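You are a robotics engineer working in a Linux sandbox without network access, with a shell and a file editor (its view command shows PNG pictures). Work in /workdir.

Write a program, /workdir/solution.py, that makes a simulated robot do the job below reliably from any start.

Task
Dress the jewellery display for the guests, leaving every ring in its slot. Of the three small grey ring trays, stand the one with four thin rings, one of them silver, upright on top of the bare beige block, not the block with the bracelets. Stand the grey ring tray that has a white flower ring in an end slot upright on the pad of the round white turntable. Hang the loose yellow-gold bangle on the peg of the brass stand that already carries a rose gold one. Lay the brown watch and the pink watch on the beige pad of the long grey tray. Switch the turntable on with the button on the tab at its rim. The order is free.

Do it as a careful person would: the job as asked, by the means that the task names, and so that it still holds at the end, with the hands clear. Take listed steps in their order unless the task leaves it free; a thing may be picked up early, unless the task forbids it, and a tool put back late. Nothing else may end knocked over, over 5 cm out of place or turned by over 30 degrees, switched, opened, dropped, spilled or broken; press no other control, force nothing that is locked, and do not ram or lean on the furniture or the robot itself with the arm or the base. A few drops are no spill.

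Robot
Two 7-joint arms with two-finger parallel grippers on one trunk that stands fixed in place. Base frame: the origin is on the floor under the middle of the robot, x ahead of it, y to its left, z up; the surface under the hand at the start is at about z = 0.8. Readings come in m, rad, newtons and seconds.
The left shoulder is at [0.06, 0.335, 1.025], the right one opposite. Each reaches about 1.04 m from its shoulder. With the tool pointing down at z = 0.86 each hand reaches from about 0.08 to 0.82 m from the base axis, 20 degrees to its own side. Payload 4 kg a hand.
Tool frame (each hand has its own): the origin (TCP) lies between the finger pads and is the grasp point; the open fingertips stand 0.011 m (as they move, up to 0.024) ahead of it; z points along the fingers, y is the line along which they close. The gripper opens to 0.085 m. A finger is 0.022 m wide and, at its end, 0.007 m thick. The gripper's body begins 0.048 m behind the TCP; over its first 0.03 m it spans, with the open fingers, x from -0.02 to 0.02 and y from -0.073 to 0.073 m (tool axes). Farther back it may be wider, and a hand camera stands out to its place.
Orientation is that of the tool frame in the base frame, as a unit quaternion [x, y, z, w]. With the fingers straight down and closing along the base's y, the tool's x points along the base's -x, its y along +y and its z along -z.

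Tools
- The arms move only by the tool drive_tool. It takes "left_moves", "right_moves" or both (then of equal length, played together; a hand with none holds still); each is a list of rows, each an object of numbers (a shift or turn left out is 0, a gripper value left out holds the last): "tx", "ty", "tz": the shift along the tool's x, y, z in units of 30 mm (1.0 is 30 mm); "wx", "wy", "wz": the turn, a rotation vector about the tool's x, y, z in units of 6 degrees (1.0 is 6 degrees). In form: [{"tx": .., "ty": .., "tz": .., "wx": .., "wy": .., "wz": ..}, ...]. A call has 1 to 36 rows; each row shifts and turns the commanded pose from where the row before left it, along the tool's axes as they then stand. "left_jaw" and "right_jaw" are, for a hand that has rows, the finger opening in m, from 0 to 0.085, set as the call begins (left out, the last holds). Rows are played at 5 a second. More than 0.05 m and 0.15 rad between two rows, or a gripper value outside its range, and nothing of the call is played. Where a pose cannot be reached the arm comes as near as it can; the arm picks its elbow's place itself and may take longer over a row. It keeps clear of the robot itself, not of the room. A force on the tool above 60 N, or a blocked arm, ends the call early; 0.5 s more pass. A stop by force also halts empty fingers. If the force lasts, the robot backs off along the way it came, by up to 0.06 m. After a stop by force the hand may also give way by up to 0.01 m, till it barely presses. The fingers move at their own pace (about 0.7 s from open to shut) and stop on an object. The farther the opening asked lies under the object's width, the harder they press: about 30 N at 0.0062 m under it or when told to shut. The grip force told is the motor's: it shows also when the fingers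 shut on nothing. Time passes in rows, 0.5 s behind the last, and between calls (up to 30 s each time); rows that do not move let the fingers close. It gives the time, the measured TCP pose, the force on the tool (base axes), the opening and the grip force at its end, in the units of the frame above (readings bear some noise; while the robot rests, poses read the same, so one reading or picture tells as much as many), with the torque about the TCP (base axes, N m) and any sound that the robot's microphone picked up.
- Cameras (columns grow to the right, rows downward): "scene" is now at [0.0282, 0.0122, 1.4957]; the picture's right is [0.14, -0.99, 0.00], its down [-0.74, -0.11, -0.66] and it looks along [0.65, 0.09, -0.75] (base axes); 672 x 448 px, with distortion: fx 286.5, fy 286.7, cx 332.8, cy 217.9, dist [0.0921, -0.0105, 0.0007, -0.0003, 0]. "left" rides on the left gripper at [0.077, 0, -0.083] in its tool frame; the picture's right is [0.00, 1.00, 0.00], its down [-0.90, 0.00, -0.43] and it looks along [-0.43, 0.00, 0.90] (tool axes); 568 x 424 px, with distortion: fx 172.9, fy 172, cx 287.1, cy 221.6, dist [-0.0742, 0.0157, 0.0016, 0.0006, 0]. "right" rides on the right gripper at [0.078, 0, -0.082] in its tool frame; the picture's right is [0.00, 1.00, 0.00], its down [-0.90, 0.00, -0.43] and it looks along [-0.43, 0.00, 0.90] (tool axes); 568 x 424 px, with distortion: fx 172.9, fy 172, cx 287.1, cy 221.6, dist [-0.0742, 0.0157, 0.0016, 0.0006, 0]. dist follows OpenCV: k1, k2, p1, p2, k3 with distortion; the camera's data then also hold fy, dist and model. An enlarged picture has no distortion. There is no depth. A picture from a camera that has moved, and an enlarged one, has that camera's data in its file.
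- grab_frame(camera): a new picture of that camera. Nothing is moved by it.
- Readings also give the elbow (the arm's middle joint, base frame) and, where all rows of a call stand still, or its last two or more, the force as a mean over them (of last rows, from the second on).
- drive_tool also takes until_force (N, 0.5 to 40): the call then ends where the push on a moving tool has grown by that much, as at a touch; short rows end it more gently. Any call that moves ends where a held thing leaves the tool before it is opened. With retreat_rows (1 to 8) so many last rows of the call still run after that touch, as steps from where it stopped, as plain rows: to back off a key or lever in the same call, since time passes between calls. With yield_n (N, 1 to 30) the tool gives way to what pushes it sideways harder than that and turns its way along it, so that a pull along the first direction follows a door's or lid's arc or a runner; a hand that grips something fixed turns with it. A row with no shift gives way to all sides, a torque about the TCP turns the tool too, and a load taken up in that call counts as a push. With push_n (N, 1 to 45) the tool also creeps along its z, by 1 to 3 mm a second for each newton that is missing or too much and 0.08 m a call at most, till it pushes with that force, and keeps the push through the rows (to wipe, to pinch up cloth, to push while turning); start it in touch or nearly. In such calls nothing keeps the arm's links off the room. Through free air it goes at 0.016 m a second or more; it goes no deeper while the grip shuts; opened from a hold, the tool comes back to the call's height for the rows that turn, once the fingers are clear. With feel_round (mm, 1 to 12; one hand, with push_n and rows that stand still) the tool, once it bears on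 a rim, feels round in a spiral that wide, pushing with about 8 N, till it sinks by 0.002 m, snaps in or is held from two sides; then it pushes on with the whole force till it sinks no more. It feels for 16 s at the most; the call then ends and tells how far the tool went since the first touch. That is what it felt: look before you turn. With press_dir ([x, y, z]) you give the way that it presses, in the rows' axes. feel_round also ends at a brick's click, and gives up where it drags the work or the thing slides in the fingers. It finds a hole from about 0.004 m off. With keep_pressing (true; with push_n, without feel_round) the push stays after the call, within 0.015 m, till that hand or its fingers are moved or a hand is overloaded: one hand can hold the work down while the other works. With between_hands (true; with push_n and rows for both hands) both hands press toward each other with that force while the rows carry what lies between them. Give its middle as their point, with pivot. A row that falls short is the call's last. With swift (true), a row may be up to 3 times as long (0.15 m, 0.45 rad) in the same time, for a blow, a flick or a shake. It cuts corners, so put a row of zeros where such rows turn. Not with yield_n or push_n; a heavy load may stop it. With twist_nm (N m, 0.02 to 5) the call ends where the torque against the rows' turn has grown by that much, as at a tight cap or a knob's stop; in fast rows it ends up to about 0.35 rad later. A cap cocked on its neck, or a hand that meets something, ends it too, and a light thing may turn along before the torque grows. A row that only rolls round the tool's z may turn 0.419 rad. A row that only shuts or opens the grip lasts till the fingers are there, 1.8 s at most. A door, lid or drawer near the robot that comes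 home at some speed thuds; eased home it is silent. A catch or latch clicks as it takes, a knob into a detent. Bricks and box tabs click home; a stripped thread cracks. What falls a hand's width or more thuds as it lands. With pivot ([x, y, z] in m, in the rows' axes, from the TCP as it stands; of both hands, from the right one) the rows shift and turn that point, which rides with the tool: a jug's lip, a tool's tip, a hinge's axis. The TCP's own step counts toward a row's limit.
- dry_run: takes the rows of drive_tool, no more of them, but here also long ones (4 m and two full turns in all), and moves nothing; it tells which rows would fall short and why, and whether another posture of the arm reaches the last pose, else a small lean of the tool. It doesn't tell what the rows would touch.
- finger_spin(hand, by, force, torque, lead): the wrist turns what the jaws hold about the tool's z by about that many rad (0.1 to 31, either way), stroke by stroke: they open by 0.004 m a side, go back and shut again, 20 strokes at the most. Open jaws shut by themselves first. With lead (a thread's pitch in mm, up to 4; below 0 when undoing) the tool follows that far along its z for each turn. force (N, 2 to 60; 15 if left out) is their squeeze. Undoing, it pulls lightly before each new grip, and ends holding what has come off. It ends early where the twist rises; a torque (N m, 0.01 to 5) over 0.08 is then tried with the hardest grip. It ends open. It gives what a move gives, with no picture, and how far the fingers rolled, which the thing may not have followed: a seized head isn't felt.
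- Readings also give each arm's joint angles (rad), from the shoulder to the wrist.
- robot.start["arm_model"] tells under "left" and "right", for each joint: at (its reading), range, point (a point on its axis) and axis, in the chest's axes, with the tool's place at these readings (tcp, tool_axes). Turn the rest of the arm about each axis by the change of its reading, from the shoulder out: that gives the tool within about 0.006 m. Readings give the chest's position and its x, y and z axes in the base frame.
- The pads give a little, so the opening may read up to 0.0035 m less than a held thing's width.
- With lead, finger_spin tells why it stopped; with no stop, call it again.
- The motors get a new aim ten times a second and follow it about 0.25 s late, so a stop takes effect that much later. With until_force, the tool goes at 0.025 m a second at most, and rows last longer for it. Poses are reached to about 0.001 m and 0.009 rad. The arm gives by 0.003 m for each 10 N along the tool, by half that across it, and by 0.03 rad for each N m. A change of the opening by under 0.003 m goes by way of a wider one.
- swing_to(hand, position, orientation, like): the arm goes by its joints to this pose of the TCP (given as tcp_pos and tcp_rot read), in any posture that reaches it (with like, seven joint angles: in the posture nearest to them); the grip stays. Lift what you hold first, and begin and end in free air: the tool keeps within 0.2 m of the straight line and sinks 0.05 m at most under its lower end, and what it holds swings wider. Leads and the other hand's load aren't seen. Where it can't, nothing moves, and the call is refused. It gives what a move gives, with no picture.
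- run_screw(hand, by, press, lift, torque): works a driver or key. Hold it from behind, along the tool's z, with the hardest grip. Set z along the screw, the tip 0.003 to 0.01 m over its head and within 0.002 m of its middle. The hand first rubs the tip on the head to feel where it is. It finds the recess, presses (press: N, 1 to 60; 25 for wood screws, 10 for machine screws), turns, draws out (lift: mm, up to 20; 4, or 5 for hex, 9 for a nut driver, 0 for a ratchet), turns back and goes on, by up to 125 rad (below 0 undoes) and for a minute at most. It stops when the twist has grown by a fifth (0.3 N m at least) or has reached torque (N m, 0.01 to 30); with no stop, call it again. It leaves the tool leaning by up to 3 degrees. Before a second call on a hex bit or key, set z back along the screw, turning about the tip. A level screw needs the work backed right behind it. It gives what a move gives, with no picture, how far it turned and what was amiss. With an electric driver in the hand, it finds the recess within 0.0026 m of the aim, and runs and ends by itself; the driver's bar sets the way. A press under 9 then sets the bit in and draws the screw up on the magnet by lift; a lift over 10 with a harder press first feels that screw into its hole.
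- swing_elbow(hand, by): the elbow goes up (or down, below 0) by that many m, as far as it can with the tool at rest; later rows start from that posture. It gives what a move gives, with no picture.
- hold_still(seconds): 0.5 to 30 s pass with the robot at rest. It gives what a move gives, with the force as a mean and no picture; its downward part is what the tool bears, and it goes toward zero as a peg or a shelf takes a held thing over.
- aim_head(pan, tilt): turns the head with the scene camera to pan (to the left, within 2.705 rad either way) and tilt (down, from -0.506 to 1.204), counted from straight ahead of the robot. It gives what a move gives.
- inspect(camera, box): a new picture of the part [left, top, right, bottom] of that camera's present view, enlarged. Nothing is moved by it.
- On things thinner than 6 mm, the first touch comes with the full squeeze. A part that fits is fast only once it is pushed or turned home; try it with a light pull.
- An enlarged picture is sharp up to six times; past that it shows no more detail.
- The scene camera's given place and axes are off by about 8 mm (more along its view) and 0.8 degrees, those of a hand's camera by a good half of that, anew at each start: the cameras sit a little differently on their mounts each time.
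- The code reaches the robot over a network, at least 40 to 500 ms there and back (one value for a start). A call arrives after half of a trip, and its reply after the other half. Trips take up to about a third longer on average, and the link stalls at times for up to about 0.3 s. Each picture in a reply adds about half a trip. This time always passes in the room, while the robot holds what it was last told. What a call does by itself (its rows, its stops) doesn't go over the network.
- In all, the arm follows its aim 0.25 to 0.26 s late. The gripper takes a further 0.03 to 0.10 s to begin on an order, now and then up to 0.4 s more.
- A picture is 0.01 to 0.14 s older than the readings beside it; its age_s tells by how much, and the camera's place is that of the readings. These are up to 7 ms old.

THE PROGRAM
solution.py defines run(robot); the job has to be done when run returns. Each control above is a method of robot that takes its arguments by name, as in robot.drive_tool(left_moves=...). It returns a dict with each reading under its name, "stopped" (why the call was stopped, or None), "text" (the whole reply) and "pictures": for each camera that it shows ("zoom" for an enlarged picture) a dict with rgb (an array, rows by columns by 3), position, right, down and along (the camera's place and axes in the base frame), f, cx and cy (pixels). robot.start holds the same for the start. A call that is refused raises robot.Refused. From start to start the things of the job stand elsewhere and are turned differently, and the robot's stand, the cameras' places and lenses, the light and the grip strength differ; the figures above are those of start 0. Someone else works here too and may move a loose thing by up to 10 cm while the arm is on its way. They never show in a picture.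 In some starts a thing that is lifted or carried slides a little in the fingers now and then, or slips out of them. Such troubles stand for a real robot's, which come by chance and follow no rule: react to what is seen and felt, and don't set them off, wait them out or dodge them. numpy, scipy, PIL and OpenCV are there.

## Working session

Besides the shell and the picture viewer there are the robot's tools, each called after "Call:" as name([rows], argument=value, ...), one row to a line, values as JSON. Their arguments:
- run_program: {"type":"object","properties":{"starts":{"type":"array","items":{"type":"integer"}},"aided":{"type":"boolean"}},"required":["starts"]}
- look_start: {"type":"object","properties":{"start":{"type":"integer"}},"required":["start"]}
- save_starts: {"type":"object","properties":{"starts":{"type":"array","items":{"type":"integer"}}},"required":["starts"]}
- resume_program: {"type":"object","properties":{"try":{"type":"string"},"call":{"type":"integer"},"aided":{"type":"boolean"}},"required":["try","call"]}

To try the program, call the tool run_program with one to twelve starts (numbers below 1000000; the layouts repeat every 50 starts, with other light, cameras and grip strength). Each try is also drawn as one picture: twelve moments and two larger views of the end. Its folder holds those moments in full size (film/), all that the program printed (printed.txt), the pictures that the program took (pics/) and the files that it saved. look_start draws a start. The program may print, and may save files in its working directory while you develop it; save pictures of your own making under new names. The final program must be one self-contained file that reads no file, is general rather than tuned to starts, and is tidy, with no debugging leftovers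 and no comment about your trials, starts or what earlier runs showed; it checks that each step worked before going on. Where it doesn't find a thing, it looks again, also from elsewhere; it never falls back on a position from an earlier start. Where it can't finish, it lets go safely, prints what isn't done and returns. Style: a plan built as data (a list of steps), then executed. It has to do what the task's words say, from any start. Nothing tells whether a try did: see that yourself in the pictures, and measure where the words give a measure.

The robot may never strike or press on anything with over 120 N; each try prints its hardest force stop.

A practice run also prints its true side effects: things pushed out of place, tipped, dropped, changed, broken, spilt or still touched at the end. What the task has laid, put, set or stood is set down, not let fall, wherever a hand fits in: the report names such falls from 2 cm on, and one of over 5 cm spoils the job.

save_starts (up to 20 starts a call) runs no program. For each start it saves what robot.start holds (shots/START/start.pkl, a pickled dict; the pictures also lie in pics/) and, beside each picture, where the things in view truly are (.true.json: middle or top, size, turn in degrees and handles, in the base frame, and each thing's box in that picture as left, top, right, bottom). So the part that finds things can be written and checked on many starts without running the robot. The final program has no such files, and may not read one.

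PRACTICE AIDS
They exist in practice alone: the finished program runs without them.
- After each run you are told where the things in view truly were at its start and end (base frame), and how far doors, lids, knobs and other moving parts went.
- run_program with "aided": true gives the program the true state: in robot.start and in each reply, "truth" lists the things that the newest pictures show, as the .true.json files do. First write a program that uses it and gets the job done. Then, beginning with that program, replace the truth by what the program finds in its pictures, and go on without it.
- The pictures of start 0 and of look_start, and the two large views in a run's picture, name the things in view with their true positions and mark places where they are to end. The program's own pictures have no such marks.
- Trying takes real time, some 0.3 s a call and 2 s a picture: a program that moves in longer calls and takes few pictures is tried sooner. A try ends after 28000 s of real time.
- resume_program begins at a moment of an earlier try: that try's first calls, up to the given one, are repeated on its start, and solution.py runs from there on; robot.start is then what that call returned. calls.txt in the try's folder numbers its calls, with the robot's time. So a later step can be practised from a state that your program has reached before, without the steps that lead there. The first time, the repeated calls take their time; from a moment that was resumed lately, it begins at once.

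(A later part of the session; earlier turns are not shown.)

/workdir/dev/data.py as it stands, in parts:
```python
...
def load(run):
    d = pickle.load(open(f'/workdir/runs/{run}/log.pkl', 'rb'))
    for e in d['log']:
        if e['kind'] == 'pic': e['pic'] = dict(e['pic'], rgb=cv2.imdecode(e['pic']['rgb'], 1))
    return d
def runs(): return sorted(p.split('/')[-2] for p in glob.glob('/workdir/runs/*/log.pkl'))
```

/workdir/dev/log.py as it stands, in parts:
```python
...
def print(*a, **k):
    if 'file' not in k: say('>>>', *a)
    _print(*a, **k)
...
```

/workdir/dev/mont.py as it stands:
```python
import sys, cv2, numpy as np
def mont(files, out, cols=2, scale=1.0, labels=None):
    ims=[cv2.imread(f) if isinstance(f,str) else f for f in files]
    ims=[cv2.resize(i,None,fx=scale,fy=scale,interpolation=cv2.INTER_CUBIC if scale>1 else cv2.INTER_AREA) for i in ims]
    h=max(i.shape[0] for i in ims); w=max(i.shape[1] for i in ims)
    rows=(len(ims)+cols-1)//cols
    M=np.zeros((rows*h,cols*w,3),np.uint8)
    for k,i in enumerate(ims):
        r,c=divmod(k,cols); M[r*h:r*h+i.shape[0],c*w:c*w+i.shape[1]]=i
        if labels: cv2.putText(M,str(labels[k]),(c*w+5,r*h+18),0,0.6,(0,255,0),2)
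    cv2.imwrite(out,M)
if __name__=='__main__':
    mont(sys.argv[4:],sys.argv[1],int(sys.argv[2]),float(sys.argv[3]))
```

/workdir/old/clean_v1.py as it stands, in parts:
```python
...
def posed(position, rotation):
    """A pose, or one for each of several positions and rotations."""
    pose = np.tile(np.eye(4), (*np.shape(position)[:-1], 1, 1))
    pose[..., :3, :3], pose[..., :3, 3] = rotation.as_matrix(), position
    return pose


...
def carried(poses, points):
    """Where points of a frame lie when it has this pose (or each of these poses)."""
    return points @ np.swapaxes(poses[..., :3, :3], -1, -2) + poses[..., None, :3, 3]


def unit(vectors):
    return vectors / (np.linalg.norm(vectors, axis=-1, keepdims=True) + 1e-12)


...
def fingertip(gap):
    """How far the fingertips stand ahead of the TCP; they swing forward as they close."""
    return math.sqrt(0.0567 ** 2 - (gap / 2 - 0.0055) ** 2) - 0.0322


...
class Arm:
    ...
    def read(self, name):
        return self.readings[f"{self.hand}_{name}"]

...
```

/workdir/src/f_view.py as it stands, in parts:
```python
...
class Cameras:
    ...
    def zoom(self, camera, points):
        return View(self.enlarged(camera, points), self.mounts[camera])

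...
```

View /workdir/runs/019_start20/film.png

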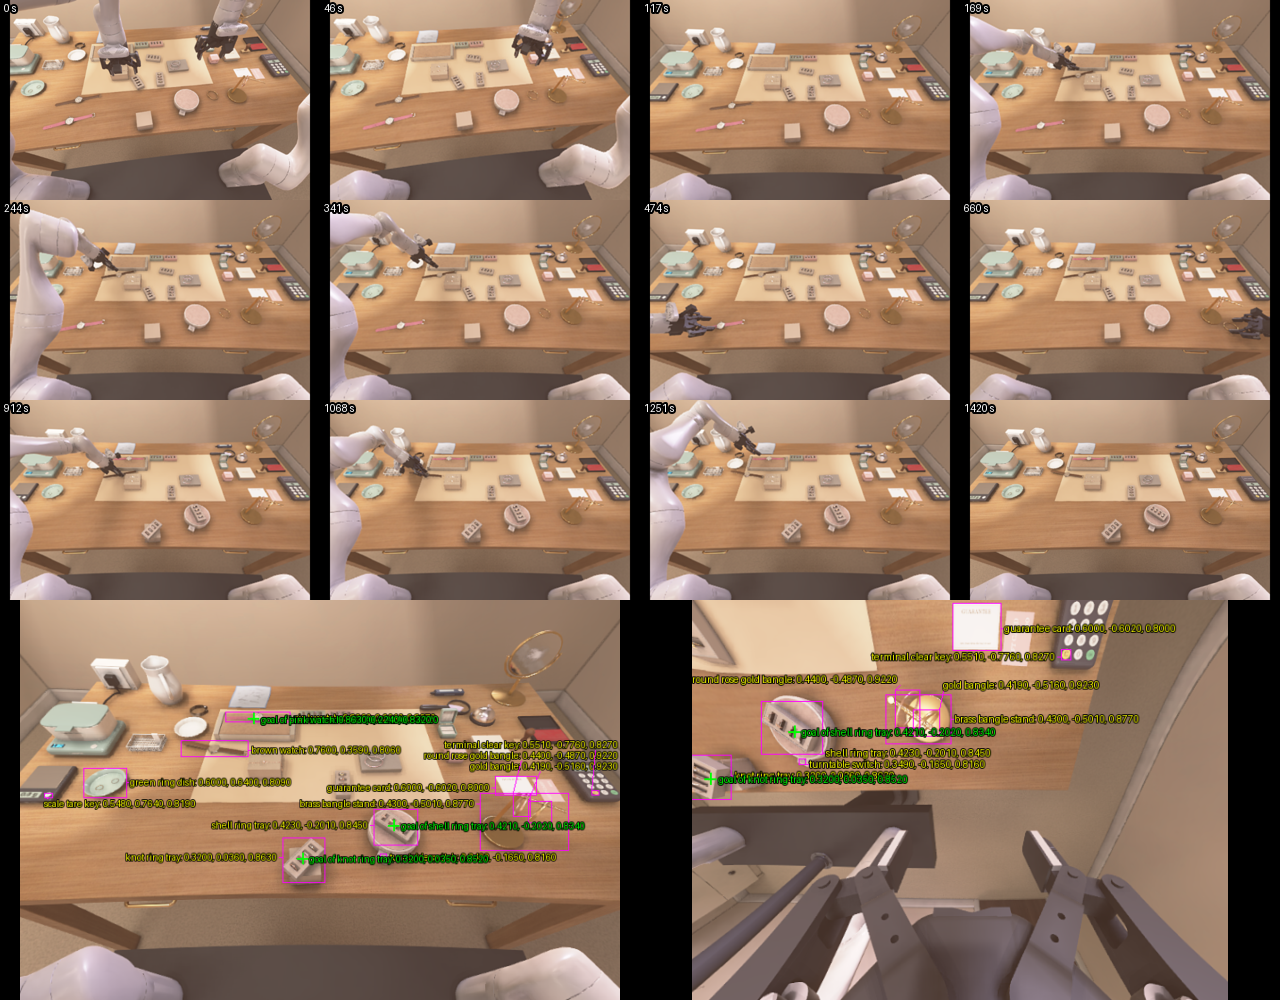

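```bash
cd /workdir; cat dev/log.py dev/truth.py; ls runs/019_start29/pics/*.png | xargs -n1 basename | tr '\n' ' '; cat runs/019_start29/pics/075_left.json | head -c 900
```

```text
# ===== dev logging =====
import pickle, time as _time, traceback
LOG = []; TRUTH = {}; _T0 = _time.time(); _TR = open('trace.txt', 'w'); _NOW = [0.0]
def say(*a): print('%6.1f' % _NOW[0], *a, file=_TR, flush=True)
_print = print
def print(*a, **k):
    if 'file' not in k: say('>>>', *a)
    _print(*a, **k)
class Spy:
    def __init__(s, r):
        s._r = r; s.start = r.start; s.Refused = r.Refused; s.last = dict(r.start); s.see(r.start); s.n = 0
    def see(s, rep):
        for t in rep.get('truth') or []:
            o = TRUTH.get(t['name'])
            if o and rep.get('pictures') and s.last.get('time') is not None:
                a, b = (np.array(x.get('centre') or x.get('top')) for x in (o, t))
                if np.linalg.norm(a - b) > 0.004 and abs(a[2] - b[2]) < 0.003 and a[2] < 0.86 and 'ring' != t['name'][-4:] and 'chain' not in t['name']: say('TRUTH moved', t['name'], a, b)
            TRUTH[t['name']] = t
    def __getattr__(s, name):
        def call(**k):
            s.n += 1
            try: rep = getattr(s._r, name)(**k)
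            except s.Refused as e: say('REFUSED', name, e); raise
            if 'time' in rep: s.last.update({a: b for a, b in rep.items() if a not in ('pictures', 'truth')}); _NOW[0] = rep['time']
            if rep.get('pictures'):
                s.see(rep); p = dict(next(iter(rep['pictures'].values())))
                p['rgb'] = cv2.imencode('.png', p['rgb'])[1]
                LOG.append(dict(kind='pic', camera=k.get('camera'), pic=p, truth=rep.get('truth'), all=dict(TRUTH), state={a: b for a, b in s.last.items() if 'tcp' in a or 'gap' in a or a == "time" or "joint a" in a}))
            if name == 'drive_tool' and rep['stopped']:
                h = 'left' if 'left_moves' in k else 'right'
                say('stop call', s.n, h, k.get('until_force'), rep[h + '_tcp_pos'], rep[h + '_force'], rep[h + '_finger_gap'], rep['stopped'][:80])
            if name == 'dry_run' and 'fall short' in rep['text']: say('dry', rep['text'][:300])
            if name == 'swing_to': say('swing', rep['stopped'])
            return rep
        return call
def _wrap(cls, name, tell):
    f = getattr(cls, name)
    def g(self, *a, **k):
        n = len(LOG); r = f(self, *a, **k); tell(self, r, n, *a, **k); return r
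    setattr(cls, name, g)
def _inc(t): return round(math.degrees(math.acos(min(1, -t[2, 2]))))
_wrap(Planner, 'choose', lambda self, r, n, step, arms: say(f"choose {step.thing} {r[0].hand} g{r[1].cost:.0f} w{r[2].cost:.0f} lean {_inc(r[1].tool)}/{_inc(r[2].poses[-1] @ r[1].tool)}"))
_wrap(Planner, 'route', lambda self, r, n, arm, start, goal, *a: r is None and say('no route', arm.hand, np.round(start[:3, 3], 3), np.round(goal[:3, 3], 3)))
def _seek(self, r, n, name, view, screens, reach=0.13):
    pics = [e for e in LOG if e['kind'] == 'pic']; t = truth_places(list(TRUTH.values())).get(name); p = self.places.get(name); err = ''
    if t is not None and p is not None:
        if name == 'gold bangle': p = p @ shifted(z=0.003); t = t @ shifted(z=0.003)
        e = (p - t)[:3, 3] * 1000; per = {'bare block': 90, 'turntable': 360, 'brass stand': 360}.get(name, 180)
        err = f"{np.round(e, 1)} {wrapped(heading(p) - heading(t), per):.0f}" + (' BIG' if np.linalg.norm(e) > 6 else '')
    say('seek', name, pics[-1]['camera'], 'pic', len(pics) - 1, 'ok' if r else 'MISS', err)
    LOG.append(dict(kind='seek', name=name, screens=[(a, [tuple(x) for x in b]) for a, b in screens], reach=reach, result=r, before=_BEFORE[0], places=dict(self.places), mounts={k: v.copy() for k, v in self.cameras.mounts.items()}, white=self.white))
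_BEFORE = [None]; _s = Eyes.seek
def _seek0(self, *a, **k): _BEFORE[0] = dict(self.places); return _s(self, *a, **k)
Eyes.seek = _seek0
_wrap(Eyes, 'seek', _seek)
_wrap(Eyes, 'spin', lambda self, r, n, *a: say('spin %.2f' % r))
_wrap(Eyes, 'rings', lambda self, r, n, name, *a: say('rings', name, np.round(r, 2)))
def _named(self, r, n, rings):
    P = truth_places(list(TRUTH.values())); say('named', [round(1000 * apart(P[k], self.places[k])) for k in GREY_TRAYS if k in P])
_wrap(Eyes, 'name_trays', _named)
_wrap(Eyes, 'take_stock', lambda self, r, n, *a: say('stock missing', [k for k in COLOURS if k not in self.places]))
_wrap(Job, 'complete', lambda self, r, n, step: say('== step', step.action, step.thing, r, 'call', self.robot.n, 'real', round(_time.time() - _T0)))
_wrap(Job, 'pick_up', lambda self, arm, n, step: say('picked', arm.gap, 'call', self.robot.n))
_wrap(Job, 'let_go', lambda self, r, n, arm: say('let go', 'call', self.robot.n))
_run = run
def run(robot):
    try: _run(Spy(robot))
    except Exception: say(traceback.format_exc()); raise
    finally:
        pickle.dump(dict(log=LOG, start={k: v for k, v in robot.start.items()}), open('log.pkl', 'wb'))
_wrap(Planner, 'choose_drag', lambda self, r, n, thing, arm, tool: say('DRAG', thing, arm.hand, np.round(tool[:3, 3], 3), _inc(tool), np.round(r[:2, 3], 3)))


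def truth_places(things):
    P = {}
    names = {'knot ring tray': 'thin ring tray', 'shell ring tray': 'flower ring tray', 'wreath ring tray': 'third ring tray',
             'green ring tray': 'green ring tray', 'pink ring tray': 'pink ring tray', 'brown watch': 'brown watch', 'pink watch': 'pink watch',
             'gold bangle': 'gold bangle', 'small block top': 'bare block', 'turntable pad': 'turntable', 'bangle stand peg': 'brass stand',
             'watch tray pad': 'long tray', 'bracelet display block': 'bracelet block', 'grey bangle plinth': 'plinth'}
    T = {t['name']: t for t in things}
    for n, t in T.items():
        if n not in names: continue
        c = t.get('centre') or t['top']; yaw = t['yaw']; m = names[n]
        if 'ring tray' in m: P[m] = shifted(c[0], c[1], c[2] - 0.0105) @ turned('z', yaw + 90)
        elif 'watch' in m: P[m] = shifted(c[0], c[1], c[2] - 0.005) @ turned('z', yaw)
        elif m == 'gold bangle': P[m] = shifted(c[0], c[1], c[2] - 0.003) @ turned('z', yaw)
        elif m == 'turntable':
            if 'turntable switch' in T:
                s = T['turntable switch']['centre']; yaw = math.degrees(math.atan2(s[1] - c[1], s[0] - c[0])) + 90
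            P[m] = shifted(c[0], c[1], c[2] - 0.034) @ turned('z', yaw - 90)
        elif m == 'brass stand': P[m] = shifted(c[0], c[1], c[2] - 0.152) @ turned('z', yaw - 90) @ shifted(-0.018)
        elif m == 'long tray': P[m] = shifted(c[0], c[1], c[2] - 0.031) @ turned('z', yaw)
        elif m == 'bare block': P[m] = shifted(c[0], c[1], c[2] - 0.052) @ turned('z', yaw - 2.5)
        else: P[m] = shifted(c[0], c[1], 0.801) @ turned('z', yaw)
    return P
000_left.png 000_right.png 000_scene.png 011_left.png 014_left.png 017_left.png 019_left.png 025_right.png 027_right.png 030_right.png 032_right.png 038_scene.png 039_zoom.png 040_zoom.png 041_zoom.png 042_zoom.png 043_zoom.png 044_zoom.png 045_zoom.png 047_zoom.png 048_zoom.png 049_zoom.png 050_zoom.png 051_zoom.png 056_right.png 057_zoom.png 064_left.png 065_zoom.png 073_right.png 074_zoom.png 078_zoom.png 079_zoom.png 083_left.png 086_left.png 091_left.png 095_left.png 108_zoom.png 109_zoom.png 113_left.png 116_left.png 121_left.png 125_left.png 138_zoom.png 139_zoom.png 142_left.png 146_left.png 150_left.png 156_left.png 168_zoom.png 169_zoom.png 172_left.png 177_left.png 181_left.png 193_zoom.png 194_zoom.png 198_left.png 202_left.png 207_left.png 219_zoom.png 220_zoom.png 224_left.png 228_left.png 232_left.png 244_zoom.png 245_zoom.png 248_left.png 253_left.png 257_left.png 269_zoom.png 270_zoom.png 273_left.png 276_left.png 279_left.png 284_left.png 288_left.png 300_zoom.png 301_zoom.png 304_left.png 307_left.png 310_left.png 314_left.png 319_left.png 330_zoom.png 331_zoom.png 335_left.png 338_left.png 341_left.png 345_left.png 350_left.png 362_zoom.png 363_zoom.png 366_left.png 370_left.png 376_left.png 387_zoom.png 388_zoom.png 391_left.png 394_left.png 398_left.png 402_left.png 406_left.png 417_zoom.png 418_zoom.png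 422_left.png 426_left.png 430_left.png 441_zoom.png 442_zoom.png 446_left.png 449_left.png 453_left.png 457_left.png 469_zoom.png 470_zoom.png 473_right.png 474_zoom.png 478_right.png 479_zoom.png 483_right.png 493_right.png 505_zoom.png 506_zoom.png 507_zoom.png 510_left.png 515_left.png 520_left.png 530_left.png 543_zoom.png 544_zoom.png 545_zoom.png 548_right.png 552_right.png 557_right.png 568_right.png 577_zoom.png 578_zoom.png 579_zoom.png 582_left.png 586_left.png 590_left.png 605_zoom.png 606_zoom.png 609_left.png 613_left.png 618_left.png 629_left.png 641_zoom.png 642_zoom.png 643_zoom.png 646_left.png 650_left.png 655_left.png 665_left.png 676_zoom.png 677_zoom.png 678_zoom.png 679_zoom.png 680_zoom.png 681_zoom.png 682_zoom.png 683_zoom.png 686_right.png 687_right.png 689_right.png 701_right.png 703_right.png cat: runs/019_start29/pics/075_left.json: No such file or directory
```

```bash
cd /workdir; cat > solution.py <<'E'
import numpy as np
def show(r, tag):
    print(tag, r['time'], r['left_tcp_pos'], r['left_finger_gap'], r['left_grasp_force'], r['left_force'], r.get('stopped'))
def run(robot):
    s = robot.start
    show(s, 'start'); print(s['left_tcp_rot'])
    for t in s.get('truth') or []:
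        if 'watch' in t['name']: print(t['name'], t.get('centre') or t.get('top'), t['yaw'], t.get('size'))
    for gap in 0.04 + 0.004 - 0.0032 * np.arange(5):
        r = robot.drive_tool(left_moves=[{"tx": 0.0}] * 2, left_jaw=float(gap)); show(r, '%.4f' % gap)
    r = robot.hold_still(seconds=1.0); show(r, 'held')
    robot.inspect(camera='left', box=[190, 200, 390, 350])
    r = robot.grab_frame(camera='left')
    for t in r.get('truth') or []:
        if 'watch' in t['name']: print(t['name'], t.get('centre') or t.get('top'), t['yaw'], t.get('size'))
E
python3 - <<'E'
from PIL import Image
import glob
fs=['019_start29/pics/091_left.png','019_start29/pics/095_left.png','019_start29/pics/121_left.png','019_start29/pics/125_left.png']
W=Image.new('RGB',(1136,848))
for i,f in enumerate(fs): W.paste(Image.open('runs/'+f),(568*(i%2),424*(i//2)))
W.save('view/a.png')
E
```

```text
(no output)
```

Call:
resume_program(try="019_start29", call=75, aided=true)

```text
start 29: the program ran to its end; ended at 210 s after 8 calls; force stops 0; side effects: none; picture: runs/020_start29/film.png
truly, at the start (base frame, m): knot ring tray middle [0.716, -0.015, 0.811], turned -133.0 degrees; small block top top [0.336, 0.006, 0.852], turned -96.0 degrees; shell ring tray middle [0.482, 0.094, 0.811], turned 0.0 degrees; turntable pad top [0.327, -0.25, 0.834], turned -18.0 degrees; gold bangle middle [0.361, -0.456, 0.803], turned 73.0 degrees; bangle stand peg top [0.573, -0.468, 0.952], turned 10.0 degrees; brown watch middle [0.45, 0.302, 0.805], turned 89.0 degrees; watch tray pad top [0.813, 0.224, 0.832], turned -90.0 degrees; pink watch middle [0.367, 0.245, 0.805], turned 86.0 degrees; turntable switch middle [0.302, -0.327, 0.816], slid to -0.0 (shut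 0.0, open 0.002); rose gold marquise ring middle [0.48, 0.059, 0.82], turned 0.0 degrees; pearl sprig ring middle [0.48, 0.081, 0.82], turned 0.0 degrees; round rose gold bangle middle [0.568, -0.438, 0.922], turned 10.0 degrees; bracelet display block middle [0.618, 0.168, 0.827], turned -90.0 degrees; wreath ring tray middle [0.545, -0.075, 0.811], turned -91.0 degrees; turntable plate middle [0.327, -0.25, 0.831], turned to 0.0 degrees (shut 0.0, open 360.0)
truly, at the end (base frame, m): knot ring tray middle [0.716, -0.015, 0.811], turned -133.0 degrees; small block top top [0.336, 0.006, 0.852], turned -96.0 degrees; shell ring tray middle [0.482, 0.094, 0.811], turned 0.0 degrees; turntable pad top [0.327, -0.25, 0.834], turned -18.0 degrees; gold bangle middle [0.361, -0.456, 0.803], turned 73.0 degrees; bangle stand peg top [0.573, -0.468, 0.952], turned 10.0 degrees; brown watch middle [0.45, 0.302, 0.805], turned 89.0 degrees; pink watch middle [0.367, 0.245, 0.805], turned 86.0 degrees; turntable switch middle [0.302, -0.327, 0.816], slid to -0.0 (shut 0.0, open 0.002); small display block middle [0.336, 0.006, 0.826], turned -99.0 degrees; bracelet display block middle [0.618, 0.168, 0.827], turned -90.0 degrees; cleaning drawer middle [0.404, 0.44, 0.699], slid to 0.0 (shut 0.0, open 0.28); gold bar ring middle [0.51, -0.073, 0.82], turned -91.0 degrees; rose gold bar ring middle [0.531, -0.074, 0.82], turned -91.0 degrees; wreath ring tray middle [0.545, -0.075, 0.811], turned -91.0 degrees; rose gold wreath ring middle [0.552, -0.072, 0.819], turned -91.0 degrees
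truly, parts that move: turntable switch slides from 0 (shut) to 2 (open) mm: -0 at the start, -0 to -0 on the way, -0 at the end; turntable plate turns from 0 (shut) to 360 (open) degrees: 0 at the start, 0 to 0 on the way, 0 at the end; pink ring box lid turns from 0 (shut) to 100 (open) degrees: -0 at the start, -0 to -0 on the way, -0 at the end; terminal clear key slides from 0 (shut) to 2 (open) mm: -0 at the start, -0 to -0 on the way, -0 at the end; cleaning drawer slides from 0 (shut) to 280 (open) mm: 0 at the start, 0 to 0 on the way, 0 at the end; packing drawer slides from 0 (shut) to 280 (open) mm: 0 at the start, 0 to 0 on the way, 0 at the end
start 199.0 [0.3721, 0.224, 0.8382] 0.0563 0.0 [-0.1, -0.9, -0.2] None
[0.79, -0.554, -0.214, -0.149]
brown watch [0.45, 0.302, 0.805] 89.0 [0.235, 0.04, 0.01]
watch tray pad [0.813, 0.224, 0.832] -90.0 [0.24, 0.112]
pink watch [0.367, 0.245, 0.805] 86.0 [0.235, 0.04, 0.01]
0.0440 200.9 [0.3721, 0.224, 0.8383] 0.0443 0.1 [1.1, 0.0, -0.4] None
0.0408 202.3 [0.3721, 0.224, 0.8383] 0.041 0.1 [0.6, 0.4, -0.8] None
0.0376 203.6 [0.3721, 0.224, 0.8383] 0.0374 0.0 [0.5, -0.6, 0.1] None
0.0344 205.0 [0.3721, 0.224, 0.8383] 0.0343 0.0 [-0.6, 0.4, -0.5] None
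0.0312 206.4 [0.3721, 0.224, 0.8383] 0.031 0.1 [0.4, -0.2, 0.1] None
held 208.4 [0.3721, 0.224, 0.8383] 0.031 0.0 [-0.1, -0.2, 0.1] None
brown watch [0.45, 0.302, 0.805] 89.0 [0.235, 0.04, 0.01]
watch tray pad [0.813, 0.224, 0.832] -90.0 [0.24, 0.112]
pink watch [0.367, 0.245, 0.805] 86.0 [0.235, 0.04, 0.01]
```

View /workdir/view/a.png

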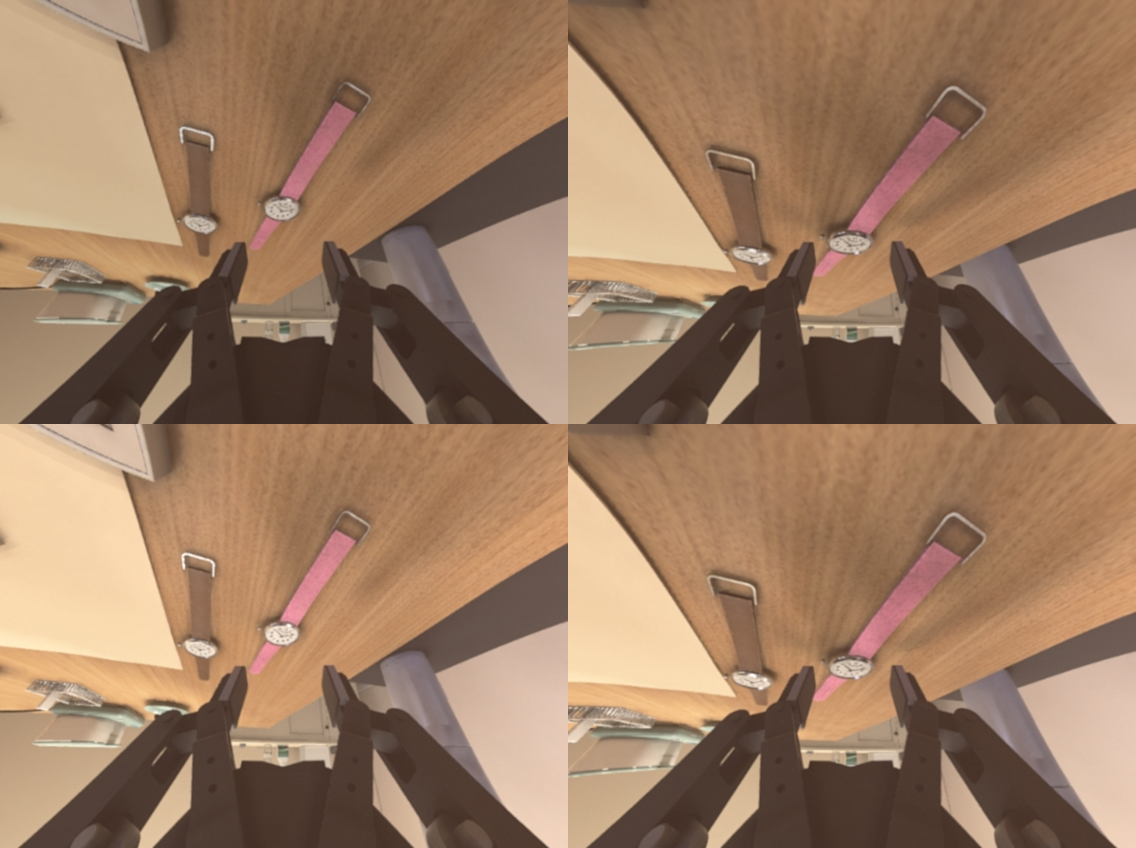

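```bash
cd /workdir; cp old/clean_v1.py solution.py; cat runs/019_start29/pics/091_left.json; echo; cat runs/019_start29/pics/039_zoom.json; echo; cat dev/data.py dev/n0.py dev/n18.py; awk '{printf "%s:%s:%s ", $1,$2,substr($4,1,5)}' runs/019_start27/calls.txt | head -c 5000; echo; ls runs/019_start27/pics/*.png | xargs -n1 basename | sed 's/.png//' | tr '\n' ' '
```

```text
{"position": [0.4113, 0.1108, 0.9168], "right": [-0.9424, -0.3343, 0.0059], "down": [-0.1851, 0.5365, 0.8233], "along": [-0.2785, 0.7749, -0.5675], "f": 172.9, "cx": 287.1, "cy": 221.6, "fy": 172.0, "dist": [-0.0742, 0.0157, 0.0016, 0.0006, 0], "model": "radial", "age_s": 0.052}
{"position": [0.0247, -0.0001, 1.4899], "right": [-0.0008, -1.0, 0.0], "down": [-0.7962, 0.0006, -0.605], "along": [0.605, -0.0005, -0.7962], "f": 804.2, "cx": 752.9, "cy": 39.8, "age_s": 0.032}
"""Loads the sources and the logs for offline work."""
import glob, pickle, sys, os
sys.path.insert(0, '/workdir/dev')
def source(pattern='[a-j]'):
    G = {}
    for f in sorted(glob.glob(f'/workdir/src/{pattern}_*.py')) + ['/workdir/dev/truth.py']:
        exec(compile(open(f).read(), f, 'exec'), G)
    return G
import cv2, numpy as np
def load(run):
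    d = pickle.load(open(f'/workdir/runs/{run}/log.pkl', 'rb'))
    for e in d['log']:
        if e['kind'] == 'pic': e['pic'] = dict(e['pic'], rgb=cv2.imdecode(e['pic']['rgb'], 1))
    return d
def runs(): return sorted(p.split('/')[-2] for p in glob.glob('/workdir/runs/*/log.pkl'))
"""Offline helpers for logs of the full program."""
from vt import *
class Cam: pass
def restore(run):
    d = load(run); e = next(x for x in d['log'] if x['kind'] == 'seek'); c = Cam(); c.mounts = e['mounts']
    E = Eyes(c, dict(e['before'])); E.white = e['white']; d['pics'] = [x for x in d['log'] if x['kind'] == 'pic']
    return d, c, E
def pano(d, c): return View(stitched([e['pic'] for e in d['pics'][9:15]]), c.mounts['scene'])
def seeks(d):
    last = None
    for e in d['log']:
        if e['kind'] == 'pic': last = e
        elif e['kind'] == 'seek': yield e, last, View(last['pic'], e['mounts'][last['camera']]), [(a, [Solid(*x) for x in b]) for a, b in e['screens']]
"""n18.py runs: take_stock again with the present code."""
from n0 import *
for r in sys.argv[1:]:
    d,c,E=restore(r); v=pano(d,c); views=[(View(e['pic'],c.mounts[e['camera']]),screens_of(e)) for e in d['pics'][:8]]
    E.take_stock([(v,[]),*views]); P=truth_of(d['pics'][14]); P={**truth_of(d['pics'][-1]),**P}
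    grey=[P[k] for k in GREY_TRAYS if k in P]
    err={n:round(1000*(min(apart(p,g) for g in grey) if n in GREY_TRAYS else apart(p,P[n]))) for n,p in E.places.items() if n in P}
    print(r,'missing',[k for k in COLOURS if k not in E.places],{n:e for n,e in err.items() if e>3},flush=True)
1:0.7:dry_r 2:8.0:drive 3:8.6:dry_r 4:16.0:drive 5:20.4:drive 6:20.5:grab_ 7:24.3:drive 8:24.4:grab_ 9:28.3:drive 10:28.4:grab_ 11:31.7:drive 12:31.8:grab_ 13:32.3:dry_r 14:36.3:drive 15:40.8:drive 16:40.9:grab_ 17:44.5:drive 18:44.7:grab_ 19:48.5:drive 20:48.7:grab_ 21:52.0:drive 22:52.1:grab_ 23:52.5:dry_r 24:56.7:drive 25:57.9:aim_h 26:58.0:grab_ 27:58.2:inspe 28:58.4:inspe 29:58.5:inspe 30:58.7:inspe 31:58.9:inspe 32:59.1:inspe 33:89.2:inspe 34:90.4:inspe 35:91.5:inspe 36:92.7:inspe 37:93.0:inspe 38:93.2:inspe 39:94.6:dry_r 40:101.8:drive 41:101.9:grab_ 42:102.9:inspe 43:103.8:dry_r 44:109.5:drive 45:109.6:grab_ 46:110.6:inspe 47:111.5:dry_r 48:114.7:drive 49:114.8:grab_ 50:116.0:inspe 51:117.0:dry_r 52:123.0:drive 53:123.1:inspe 54:123.6:inspe 55:126.7:dry_r 56:133.1:drive 57:133.2:grab_ 58:136.1:drive 59:136.2:dry_r 60:137.4:drive 61:137.5:grab_ 62:139.3:drive 63:142.3:drive 64:143.6:drive 65:144.6:drive 66:144.7:grab_ 67:146.8:drive 68:147.8:drive 69:148.8:drive 70:150.0:drive 71:151.0:drive 72:152.4:drive 73:155.6:dry_r 74:160.0:drive 75:164.2:drive 76:164.3:grab_ 77:164.8:dry_r 78:165.8:drive 79:166.6:drive 80:167.8:drive 81:169.8:drive 82:170.8:drive 83:172.5:drive 84:174.9:drive 85:175.7:dry_r 86:181.4:drive 87:183.3:drive 88:183.4:inspe 89:184.7:inspe 90:185.1:inspe 91:188.9:dry_r 92:191.2:drive 93:191.3:grab_ 94:194.0:drive 95:194.1:dry_r 96:195.1:drive 97:195.2:grab_ 98:197.0:drive 99:200.0:drive 100:201.6:drive 101:201.8:grab_ 102:203.6:drive 103:205.1:drive 104:206.2:drive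 105:207.4:drive 106:208.4:drive 107:209.8:drive 108:212.9:dry_r 109:220.8:drive 110:220.9:grab_ 111:221.4:dry_r 112:222.3:drive 113:223.1:drive 114:224.3:drive 115:226.7:drive 116:228.4:drive 117:230.9:drive 118:231.7:dry_r 119:237.5:drive 120:238.3:drive 121:242.9:swing 122:244.8:drive 123:244.9:inspe 124:245.9:inspe 125:246.6:inspe 126:251.1:dry_r 127:256.3:drive 128:256.4:grab_ 129:257.2:inspe 130:259.9:drive 131:260.1:dry_r 132:261.1:drive 133:261.2:grab_ 134:261.9:inspe 135:263.0:drive 136:265.8:drive 137:267.2:drive 138:267.4:grab_ 139:269.3:drive 140:270.3:drive 141:272.2:drive 142:273.4:drive 143:274.6:drive 144:276.1:drive 145:278.5:drive 146:280.7:drive 147:281.2:dry_r 148:286.0:drive 149:287.8:drive 150:287.9:inspe 151:288.6:inspe 152:292.7:dry_r 153:297.5:drive 154:297.6:grab_ 155:298.4:inspe 156:300.4:drive 157:300.5:dry_r 158:301.5:drive 159:301.6:grab_ 160:302.4:inspe 161:303.6:drive 162:306.6:drive 163:307.9:drive 164:307.9:grab_ 165:309.9:drive 166:310.9:drive 167:312.4:drive 168:313.6:drive 169:315.2:drive 170:316.5:drive 171:318.1:drive 172:320.4:drive 173:320.9:dry_r 174:325.7:drive 175:327.3:drive 176:327.4:inspe 177:328.3:inspe 178:332.5:dry_r 179:337.1:drive 180:337.2:grab_ 181:337.9:inspe 182:340.1:drive 183:340.3:dry_r 184:341.3:drive 185:341.4:grab_ 186:342.2:inspe 187:343.4:drive 188:346.2:drive 189:347.9:drive 190:348.9:drive 191:349.0:grab_ 192:350.8:drive 193:351.9:drive 194:352.9:drive 195:354.1:drive 196:355.3:drive 197:356.7:drive 198:358.3:drive 199:360.5:drive 200:361.0:dry_r 201:365.8:drive 202:367.6:drive 203:367.7:inspe 204:368.5:inspe 205:372.4:dry_r 206:377.0:drive 207:377.1:grab_ 208:378.0:inspe 209:380.0:drive 210:380.1:dry_r 211:381.1:drive 212:381.2:grab_ 213:381.9:inspe 214:383.1:drive 215:386.1:drive 216:387.6:drive 217:387.7:grab_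 218:389.5:drive 219:390.6:drive 220:392.1:drive 221:393.3:drive 222:394.3:drive 223:395.7:drive 224:397.4:drive 225:399.6:drive 226:400.1:dry_r 227:405.1:drive 228:406.7:drive 229:406.8:inspe 230:407.6:inspe 231:411.1:dry_r 232:415.7:drive 233:415.8:grab_ 234:416.6:inspe 235:418.6:drive 236:418.7:dry_r 237:419.9:drive 238:420.0:grab_ 239:420.8:inspe 240:422.0:drive 241:425.0:drive 242:426.6:drive 243:427.6:drive 244:427.7:grab_ 245:429.6:drive 246:430.6:drive 247:431.6:drive 248:432.8:drive 249:434.0:drive 250:435.4:drive 251:437.1:drive 252:439.3:drive 253:439.8:dry_r 254:444.6:drive 255:446.4:drive 256:446.6:inspe 257:447.4:inspe 258:451.5:dry_r 259:456.5:drive 260:456.6:grab_ 261:457.4:inspe 262:459.4:drive 263:459.5:dry_r 264:460.5:drive 265:460.6:grab_ 266:461.4:inspe 267:462.6:drive 268:465.6:drive 269:467.0:drive 270:468.1:drive 271:468.2:grab_ 272:470.0:drive 273:471.0:drive 274:472.1:drive 275:473.3:drive 276:474.3:drive 277:475.6:drive 278:477.3:drive 279:479.5:drive 280:480.0:dry_r 281:485.1:drive 282:486.9:drive 283:487.0:inspe 284:487.8:inspe 285:491.5:dry_r 286:496.9:drive 287:497.0:grab_ 288:497.9:inspe 289:499.8:drive 290:499.9:dry_r 291:500.9:drive 292:501.0:grab_ 293:501.8:inspe 294:503.0:drive 295:505.8:drive 296:507.2:drive 297:507.4:grab_ 298:509.2:drive 299:510.2:drive 300:511.2:drive 301:512.5:drive 302:513.7:drive 303:515.1:drive 304:516.7:drive 305:518.9:drive 306:519.5:dry_r 307:524.6:drive 308:525.4:drive 309:531.0:swing 310:532.8:drive 311:532.9:inspe 312:533.3:inspe 313:536.3:dry_r 314:542.7:drive 315:542.8:grab_ 316:545.4:drive 317:545.5:dry_r 318:546.5:drive 319:546.6:grab_ 320:548.0:drive 321:551.0:drive 322:552.6:driv
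000_left 000_right 000_scene 008_left 011_left 013_left 016_left 021_right 023_right 026_right 028_right 033_scene 034_zoom 035_zoom 036_zoom 037_zoom 038_zoom 039_zoom 040_zoom 042_zoom 043_zoom 044_zoom 045_zoom 046_zoom 051_left 052_zoom 056_left 057_zoom 060_left 061_zoom 066_zoom 067_zoom 071_left 075_left 081_left 093_left 107_zoom 108_zoom 109_zoom 113_left 117_left 122_left 132_left 147_zoom 148_zoom 149_zoom 153_right 154_zoom 158_right 159_zoom 164_right 177_zoom 178_zoom 182_right 183_zoom 187_right 188_zoom 192_right 205_zoom 206_zoom 210_right 211_zoom 215_right 216_zoom 221_right 234_zoom 235_zoom 239_right 240_zoom 244_right 245_zoom 249_right 262_zoom 263_zoom 267_right 268_zoom 272_right 273_zoom 278_right 291_zoom 292_zoom 295_right 296_zoom 300_right 301_zoom 307_right 319_zoom 320_zoom 324_right 325_zoom 329_right 330_zoom 334_right 349_zoom 350_zoom 354_left 358_left 363_left 372_left 385_zoom 386_zoom 387_zoom 391_right 395_right 400_right 411_right 423_zoom 424_zoom 425_zoom 426_zoom 427_zoom 428_zoom 429_zoom 433_right 434_zoom 438_right 439_zoom 444_right 456_zoom 457_zoom 461_right 462_zoom 466_right 467_zoom 472_right 484_zoom 485_zoom 489_right 490_zoom 494_right 495_zoom 500_right 509_right 522_zoom 523_zoom 524_zoom 525_zoom 526_zoom 527_zoom 530_right 531_right 533_right 545_right 547_right 
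```

```bash
cd /workdir; cat > solution.py <<'E'
import numpy as np
from scipy.spatial.transform import Rotation as R
def show(r, tag):
    print(tag, r['time'], r['right_tcp_pos'], r['right_finger_gap'], r['right_grasp_force'], r['right_force'], r.get('stopped'))
def tr(r):
    for t in r.get('truth') or []:
        if t['name'] == 'gold bangle': print(t['name'], t.get('centre') or t.get('top'), t['yaw'], t.get('size'))
def run(robot):
    s = robot.start
    show(s, 'start'); print(s['right_tcp_rot']); tr(s)
    M = R.from_quat(s['right_tcp_rot']).as_matrix(); print(np.round(M, 3))
    w = 0.055 if s['right_finger_gap'] < 0.072 else 0.065
    robot.inspect(camera='right', box=[190, 180, 390, 330])
    for gap in w + 0.004 - 0.0032 * np.arange(5):
        r = robot.drive_tool(right_moves=[{"tx": 0.0}] * 2, right_jaw=float(gap)); show(r, '%.4f' % gap)
    tr(robot.inspect(camera='right', box=[190, 180, 390, 330]))
    d = M.T @ [0, 0, 0.004] / 0.03
    r = robot.drive_tool(right_moves=[dict(tx=d[0], ty=d[1], tz=d[2])] * 3); show(r, 'lift')
    tr(robot.inspect(camera='right', box=[190, 180, 390, 330]))
    r = robot.hold_still(seconds=1.0); show(r, 'held')
    tr(robot.inspect(camera='right', box=[190, 180, 390, 330]))
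E
```

```text
(no output)
```

Call:
resume_program(try="019_start27", call=138, aided=true)

```text
start 27: the program ran to its end; ended at 274 s after 11 calls; force stops 0; side effects: none; picture: runs/021_start27/film.png
truly, at the start (base frame, m): knot ring tray middle [0.65, 0.128, 0.811], turned 179.0 degrees; small block top top [0.411, 0.096, 0.852], turned 87.0 degrees; shell ring tray middle [0.751, 0.066, 0.811], turned -31.0 degrees; turntable pad top [0.356, -0.068, 0.834], turned -56.0 degrees; gold bangle middle [0.361, -0.323, 0.803], turned 91.0 degrees; bangle stand peg top [0.542, -0.4, 0.952], turned -174.0 degrees; brown watch middle [0.399, 0.245, 0.805], turned 22.0 degrees; watch tray pad top [0.813, 0.324, 0.832], turned -90.0 degrees; pink watch middle [0.345, 0.539, 0.805], turned 179.0 degrees; turntable switch middle [0.289, -0.114, 0.816], slid to -0.0 (shut 0.0, open 0.002); turntable plate middle [0.356, -0.068, 0.831], turned to 0.0 degrees (shut 0.0, open 360.0); small display block middle [0.411, 0.096, 0.826], turned 85.0 degrees; display turntable middle [0.346, -0.075, 0.813], turned -56.0 degrees; round rose gold bangle middle [0.545, -0.431, 0.922], turned -173.0 degrees; bracelet display block middle [0.618, 0.268, 0.827], turned -90.0 degrees; frosted rose bangle middle [0.637, -0.082, 0.817], turned -87.0 degrees
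truly, at the end (base frame, m): knot ring tray middle [0.65, 0.128, 0.811], turned 179.0 degrees; small block top top [0.411, 0.096, 0.852], turned 87.0 degrees; shell ring tray middle [0.751, 0.066, 0.811], turned -31.0 degrees; turntable pad top [0.356, -0.068, 0.834], turned -56.0 degrees; gold bangle middle [0.36, -0.32, 0.803], turned 90.0 degrees; bangle stand peg top [0.542, -0.4, 0.952], turned -174.0 degrees; brown watch middle [0.842, 0.323, 0.836], turned 90.0 degrees; watch tray pad top [0.813, 0.324, 0.831], turned -90.0 degrees; pink watch middle [0.782, 0.325, 0.836], turned -90.0 degrees; turntable switch middle [0.289, -0.114, 0.816], slid to -0.0 (shut 0.0, open 0.002); packing drawer middle [0.403, -0.3, 0.699], slid to 0.0 (shut 0.0, open 0.28); brass bangle stand middle [0.543, -0.414, 0.878], turned -174.0 degrees; round rose gold bangle middle [0.545, -0.431, 0.922], turned -173.0 degrees; guarantee card middle [0.55, -0.502, 0.8], turned -90.0 degrees; display turntable middle [0.346, -0.075, 0.813], turned -56.0 degrees; turntable plate middle [0.356, -0.068, 0.831], turned to 0.0 degrees (shut 0.0, open 360.0)
truly, parts that move: turntable switch slides from 0 (shut) to 2 (open) mm: -0 at the start, -0 to -0 on the way, -0 at the end; turntable plate turns from 0 (shut) to 360 (open) degrees: 0 at the start, 0 to 0 on the way, 0 at the end; terminal clear key slides from 0 (shut) to 2 (open) mm: -0 at the start, -0 to -0 on the way, -0 at the end; terminal zero key slides from 0 (shut) to 2 (open) mm: -0 at the start, -0 to -0 on the way, -0 at the end; terminal seven key slides from 0 (shut) to 2 (open) mm: -0 at the start, -0 to -0 on the way, -0 at the end; terminal enter key slides from 0 (shut) to 2 (open) mm: -0 at the start, -0 to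 -0 on the way, -0 at the end; terminal eight key slides from 0 (shut) to 2 (open) mm: -0 at the start, -0 to -0 on the way, -0 at the end; pink ring box lid turns from 0 (shut) to 100 (open) degrees: -0 at the start, -0 to -0 on the way, -0 at the end
start 264.0 [0.3617, -0.3315, 0.8242] 0.0672 0.1 [-0.4, -0.1, -0.5] None
[0.661, 0.668, 0.24, -0.242]
gold bangle [0.361, -0.323, 0.803] 91.0 [0.065, 0.055, 0.006]
[[-0.008  1.    -0.006]
 [ 0.767  0.01   0.641]
 [ 0.641  0.001 -0.768]]
0.0590 265.5 [0.3618, -0.3316, 0.8243] 0.0593 0.1 [0.9, -0.5, -1.1] None
0.0558 266.5 [0.3618, -0.3316, 0.8243] 0.0561 0.0 [-0.1, -0.3, -0.6] None
0.0526 267.5 [0.3618, -0.3315, 0.8244] 0.054 1.6 [-1.2, -0.5, -0.4] None
0.0494 268.7 [0.3617, -0.3317, 0.8247] 0.0537 11.2 [0.3, -0.5, 1.8] None
0.0462 270.1 [0.3617, -0.3317, 0.8247] 0.0537 21.4 [0.5, -0.4, 3.9] None
gold bangle [0.362, -0.323, 0.803] 91.0 [0.065, 0.055, 0.006]
lift 271.7 [0.3616, -0.3316, 0.8334] 0.0455 0.0 [-0.4, 0.4, -0.8] stopped in row 3 (right hand): the held thing left the tool; the commanded pose is now the measured one
gold bangle [0.36, -0.32, 0.803] 90.0 [0.065, 0.055, 0.006]
held 273.4 [0.3617, -0.3318, 0.8332] 0.0455 0.1 [-0.6, 0.3, -0.4] None
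gold bangle [0.36, -0.32, 0.803] 90.0 [0.065, 0.055, 0.006]
```

```bash
cd /workdir; cp old/clean_v1.py solution.py; cd dev; export OMP_NUM_THREADS=1 OPENBLAS_NUM_THREADS=1; cat vt.py; cat > n20.py <<'E'
"""Bangle grips: lowest fingertip corner in the true bangle's frame, from the logs."""
from vt import *
import re
for r in [x for x in runs() if x[:3] in sys.argv[1:]]:
    d = pickle.load(open(f'/workdir/runs/{r}/log.pkl', 'rb'))
    tr = open(f'/workdir/runs/{r}/trace.txt').read()
    for e in d['log']:
        if e['kind'] != 'pic' or e['camera'] == 'scene' or 'dist' not in e['pic']: continue
        s = e['state']; h = e['camera']; t = e['all'].get('gold bangle')
        tool = posed(s[h + '_tcp_pos'], Rotation.from_quat(s[h + '_tcp_rot']))
        if t is None or tool[2, 3] > 0.83 or np.linalg.norm(tool[:2, 3] - t['centre'][:2]) > 0.03: continue
        w = 0.055 if s[h + '_finger_gap'] < 0.072 else 0.065
        c = carried(tool, np.array([[x, 0, fingertip(w - 0.001)] for x in (-0.011, 0.011)])); c = c[c[:, 2].argmin()]
        fw = unit(tool[:3, 2] * (1, 1, 0))
        after = [l for l in tr.splitlines() if s['time'] < float(l.split()[0]) < s['time'] + 16 and ('picked' in l or 'left the' in l or 'Trouble' in l)]
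        print(r, 'w', w, 'lean %.0f' % math.degrees(math.acos(-tool[2, 2])), 'corner z %.1f' % (1000 * (c[2] - 0.8)), 'bz', t['centre'][2], 'ahead %.1f side %.1f' % (1000 * (c - t['centre']) @ fw, 1000 * (c - t['centre']) @ tool[:3, 1]), [l[7:22] for l in after])
E
python3 n20.py 017 018 014 013 012
```

```text
"""Helpers for offline vision tests."""
from data import *
from mont import mont
G = source(); globals().update({k: v for k, v in G.items() if not k.startswith('__')})
def tool_of(e, hand): return posed(e['state'][hand + '_tcp_pos'], Rotation.from_quat(e['state'][hand + '_tcp_rot']))
def screens_of(e):
    h = e['camera']
    return [] if h == 'scene' else [(tool_of(e, h), gripper_solids(e['state'][h + '_finger_gap']))]
def truth_of(e, fresh=False): return truth_places(list(e['truth']) if fresh else list(e['all'].values()))
def draw(view, items, scale=1, crop=None):
    im = cv2.resize(view.rgb[..., ::-1].copy(), None, fx=scale, fy=scale, interpolation=cv2.INTER_CUBIC)
    allp = []
    for pose, edges, screens, col in items:
        _, px, n = in_picture(view, pose, edges, screens)
        for p in (px + 0.5) * scale - 0.5:
            cv2.circle(im, tuple(int(round(16 * v)) for v in p), 10, col, -1, cv2.LINE_AA, 4); allp.append(p)
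    if crop and allp:
        a = np.maximum(np.min(allp, 0) - crop, 0).astype(int); b = (np.max(allp, 0) + crop).astype(int)
        im = im[a[1]:b[1], a[0]:b[0]]
    return im
def fitbox(im, w, h):
    s = min(w / im.shape[1], h / im.shape[0]); return cv2.resize(im, None, fx=s, fy=s, interpolation=cv2.INTER_AREA if s < 1 else cv2.INTER_CUBIC)
def hanging(stand, along): return stand @ shifted(along, 0, PEG_HEIGHT - 0.024) @ turned("y", 90) @ shifted(z=-BANGLE_HEIGHT / 2)
017_start10 w 0.065 lean 40 corner z 0.4 bz 0.803 ahead -0.8 side 0.1 ['picked 0.0645 c']
017_start12 w 0.055 lean 30 corner z 1.2 bz 0.803 ahead -2.2 side 1.3 ['picked 0.0541 c']
017_start14 w 0.055 lean 40 corner z -0.1 bz 0.803 ahead -2.1 side 2.3 ['picked 0.0543 c']
017_start15 w 0.055 lean 40 corner z 1.6 bz 0.803 ahead -2.0 side 0.0 ['picked 0.0539 c']
017_start17 w 0.055 lean 40 corner z 1.5 bz 0.803 ahead -1.5 side 1.3 ['picked 0.0537 c']
017_start19 w 0.065 lean 50 corner z 1.4 bz 0.803 ahead -3.5 side 1.2 ['picked 0.0631 c']
017_start54 w 0.055 lean 40 corner z 1.5 bz 0.803 ahead -3.4 side -0.2 ['picked 0.0542 c']
017_start55 w 0.055 lean 40 corner z 0.1 bz 0.803 ahead -2.5 side 0.5 ['picked 0.0544 c']
018_start11 w 0.055 lean 40 corner z 1.7 bz 0.803 ahead -2.7 side 1.3 ['stop call 145 r', 'picked 0.0542 c']
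018_start13 w 0.055 lean 40 corner z 1.3 bz 0.803 ahead -2.3 side 1.5 ['picked 0.0541 c']
018_start16 w 0.055 lean 40 corner z 1.0 bz 0.803 ahead -2.4 side 1.3 ['picked 0.0546 c']
018_start18 w 0.065 lean 50 corner z 1.4 bz 0.804 ahead -1.6 side 0.8 ['picked 0.0645 c']
018_start51 w 0.055 lean 40 corner z 1.1 bz 0.803 ahead -2.4 side 1.0 ['picked 0.0544 c']
018_start52 w 0.065 lean 30 corner z 0.8 bz 0.803 ahead -4.0 side 0.6 ['picked 0.0646 c']
018_start57 w 0.055 lean 40 corner z 1.8 bz 0.803 ahead -1.6 side 0.5 ['picked 0.0542 c']
018_start60 w 0.065 lean 40 corner z 1.1 bz 0.803 ahead -4.1 side 1.0 ['stop call 146 r', '>>> Trouble wit']
018_start60 w 0.065 lean 40 corner z 0.8 bz 0.803 ahead -2.9 side 1.5 ['picked 0.064 ca']
```

```bash
cd /workdir; ls runs/021_start27/pics; python3 - <<'E'
from PIL import Image
import glob
fs=sorted(glob.glob('runs/021_start27/pics/*zoom.png'))[-4:]
print(fs)
W=Image.new('RGB',(1136,848))
for i,f in enumerate(fs): W.paste(Image.open(f).resize((568,424)),(568*(i%2),424*(i//2)))
W.save('view/a.png')
E
```

```text
165_right.json
165_right.png
166_zoom.json
166_zoom.png
172_zoom.json
172_zoom.png
174_zoom.json
174_zoom.png
176_zoom.json
176_zoom.png
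['runs/021_start27/pics/166_zoom.png', 'runs/021_start27/pics/172_zoom.png', 'runs/021_start27/pics/174_zoom.png', 'runs/021_start27/pics/176_zoom.png']
```

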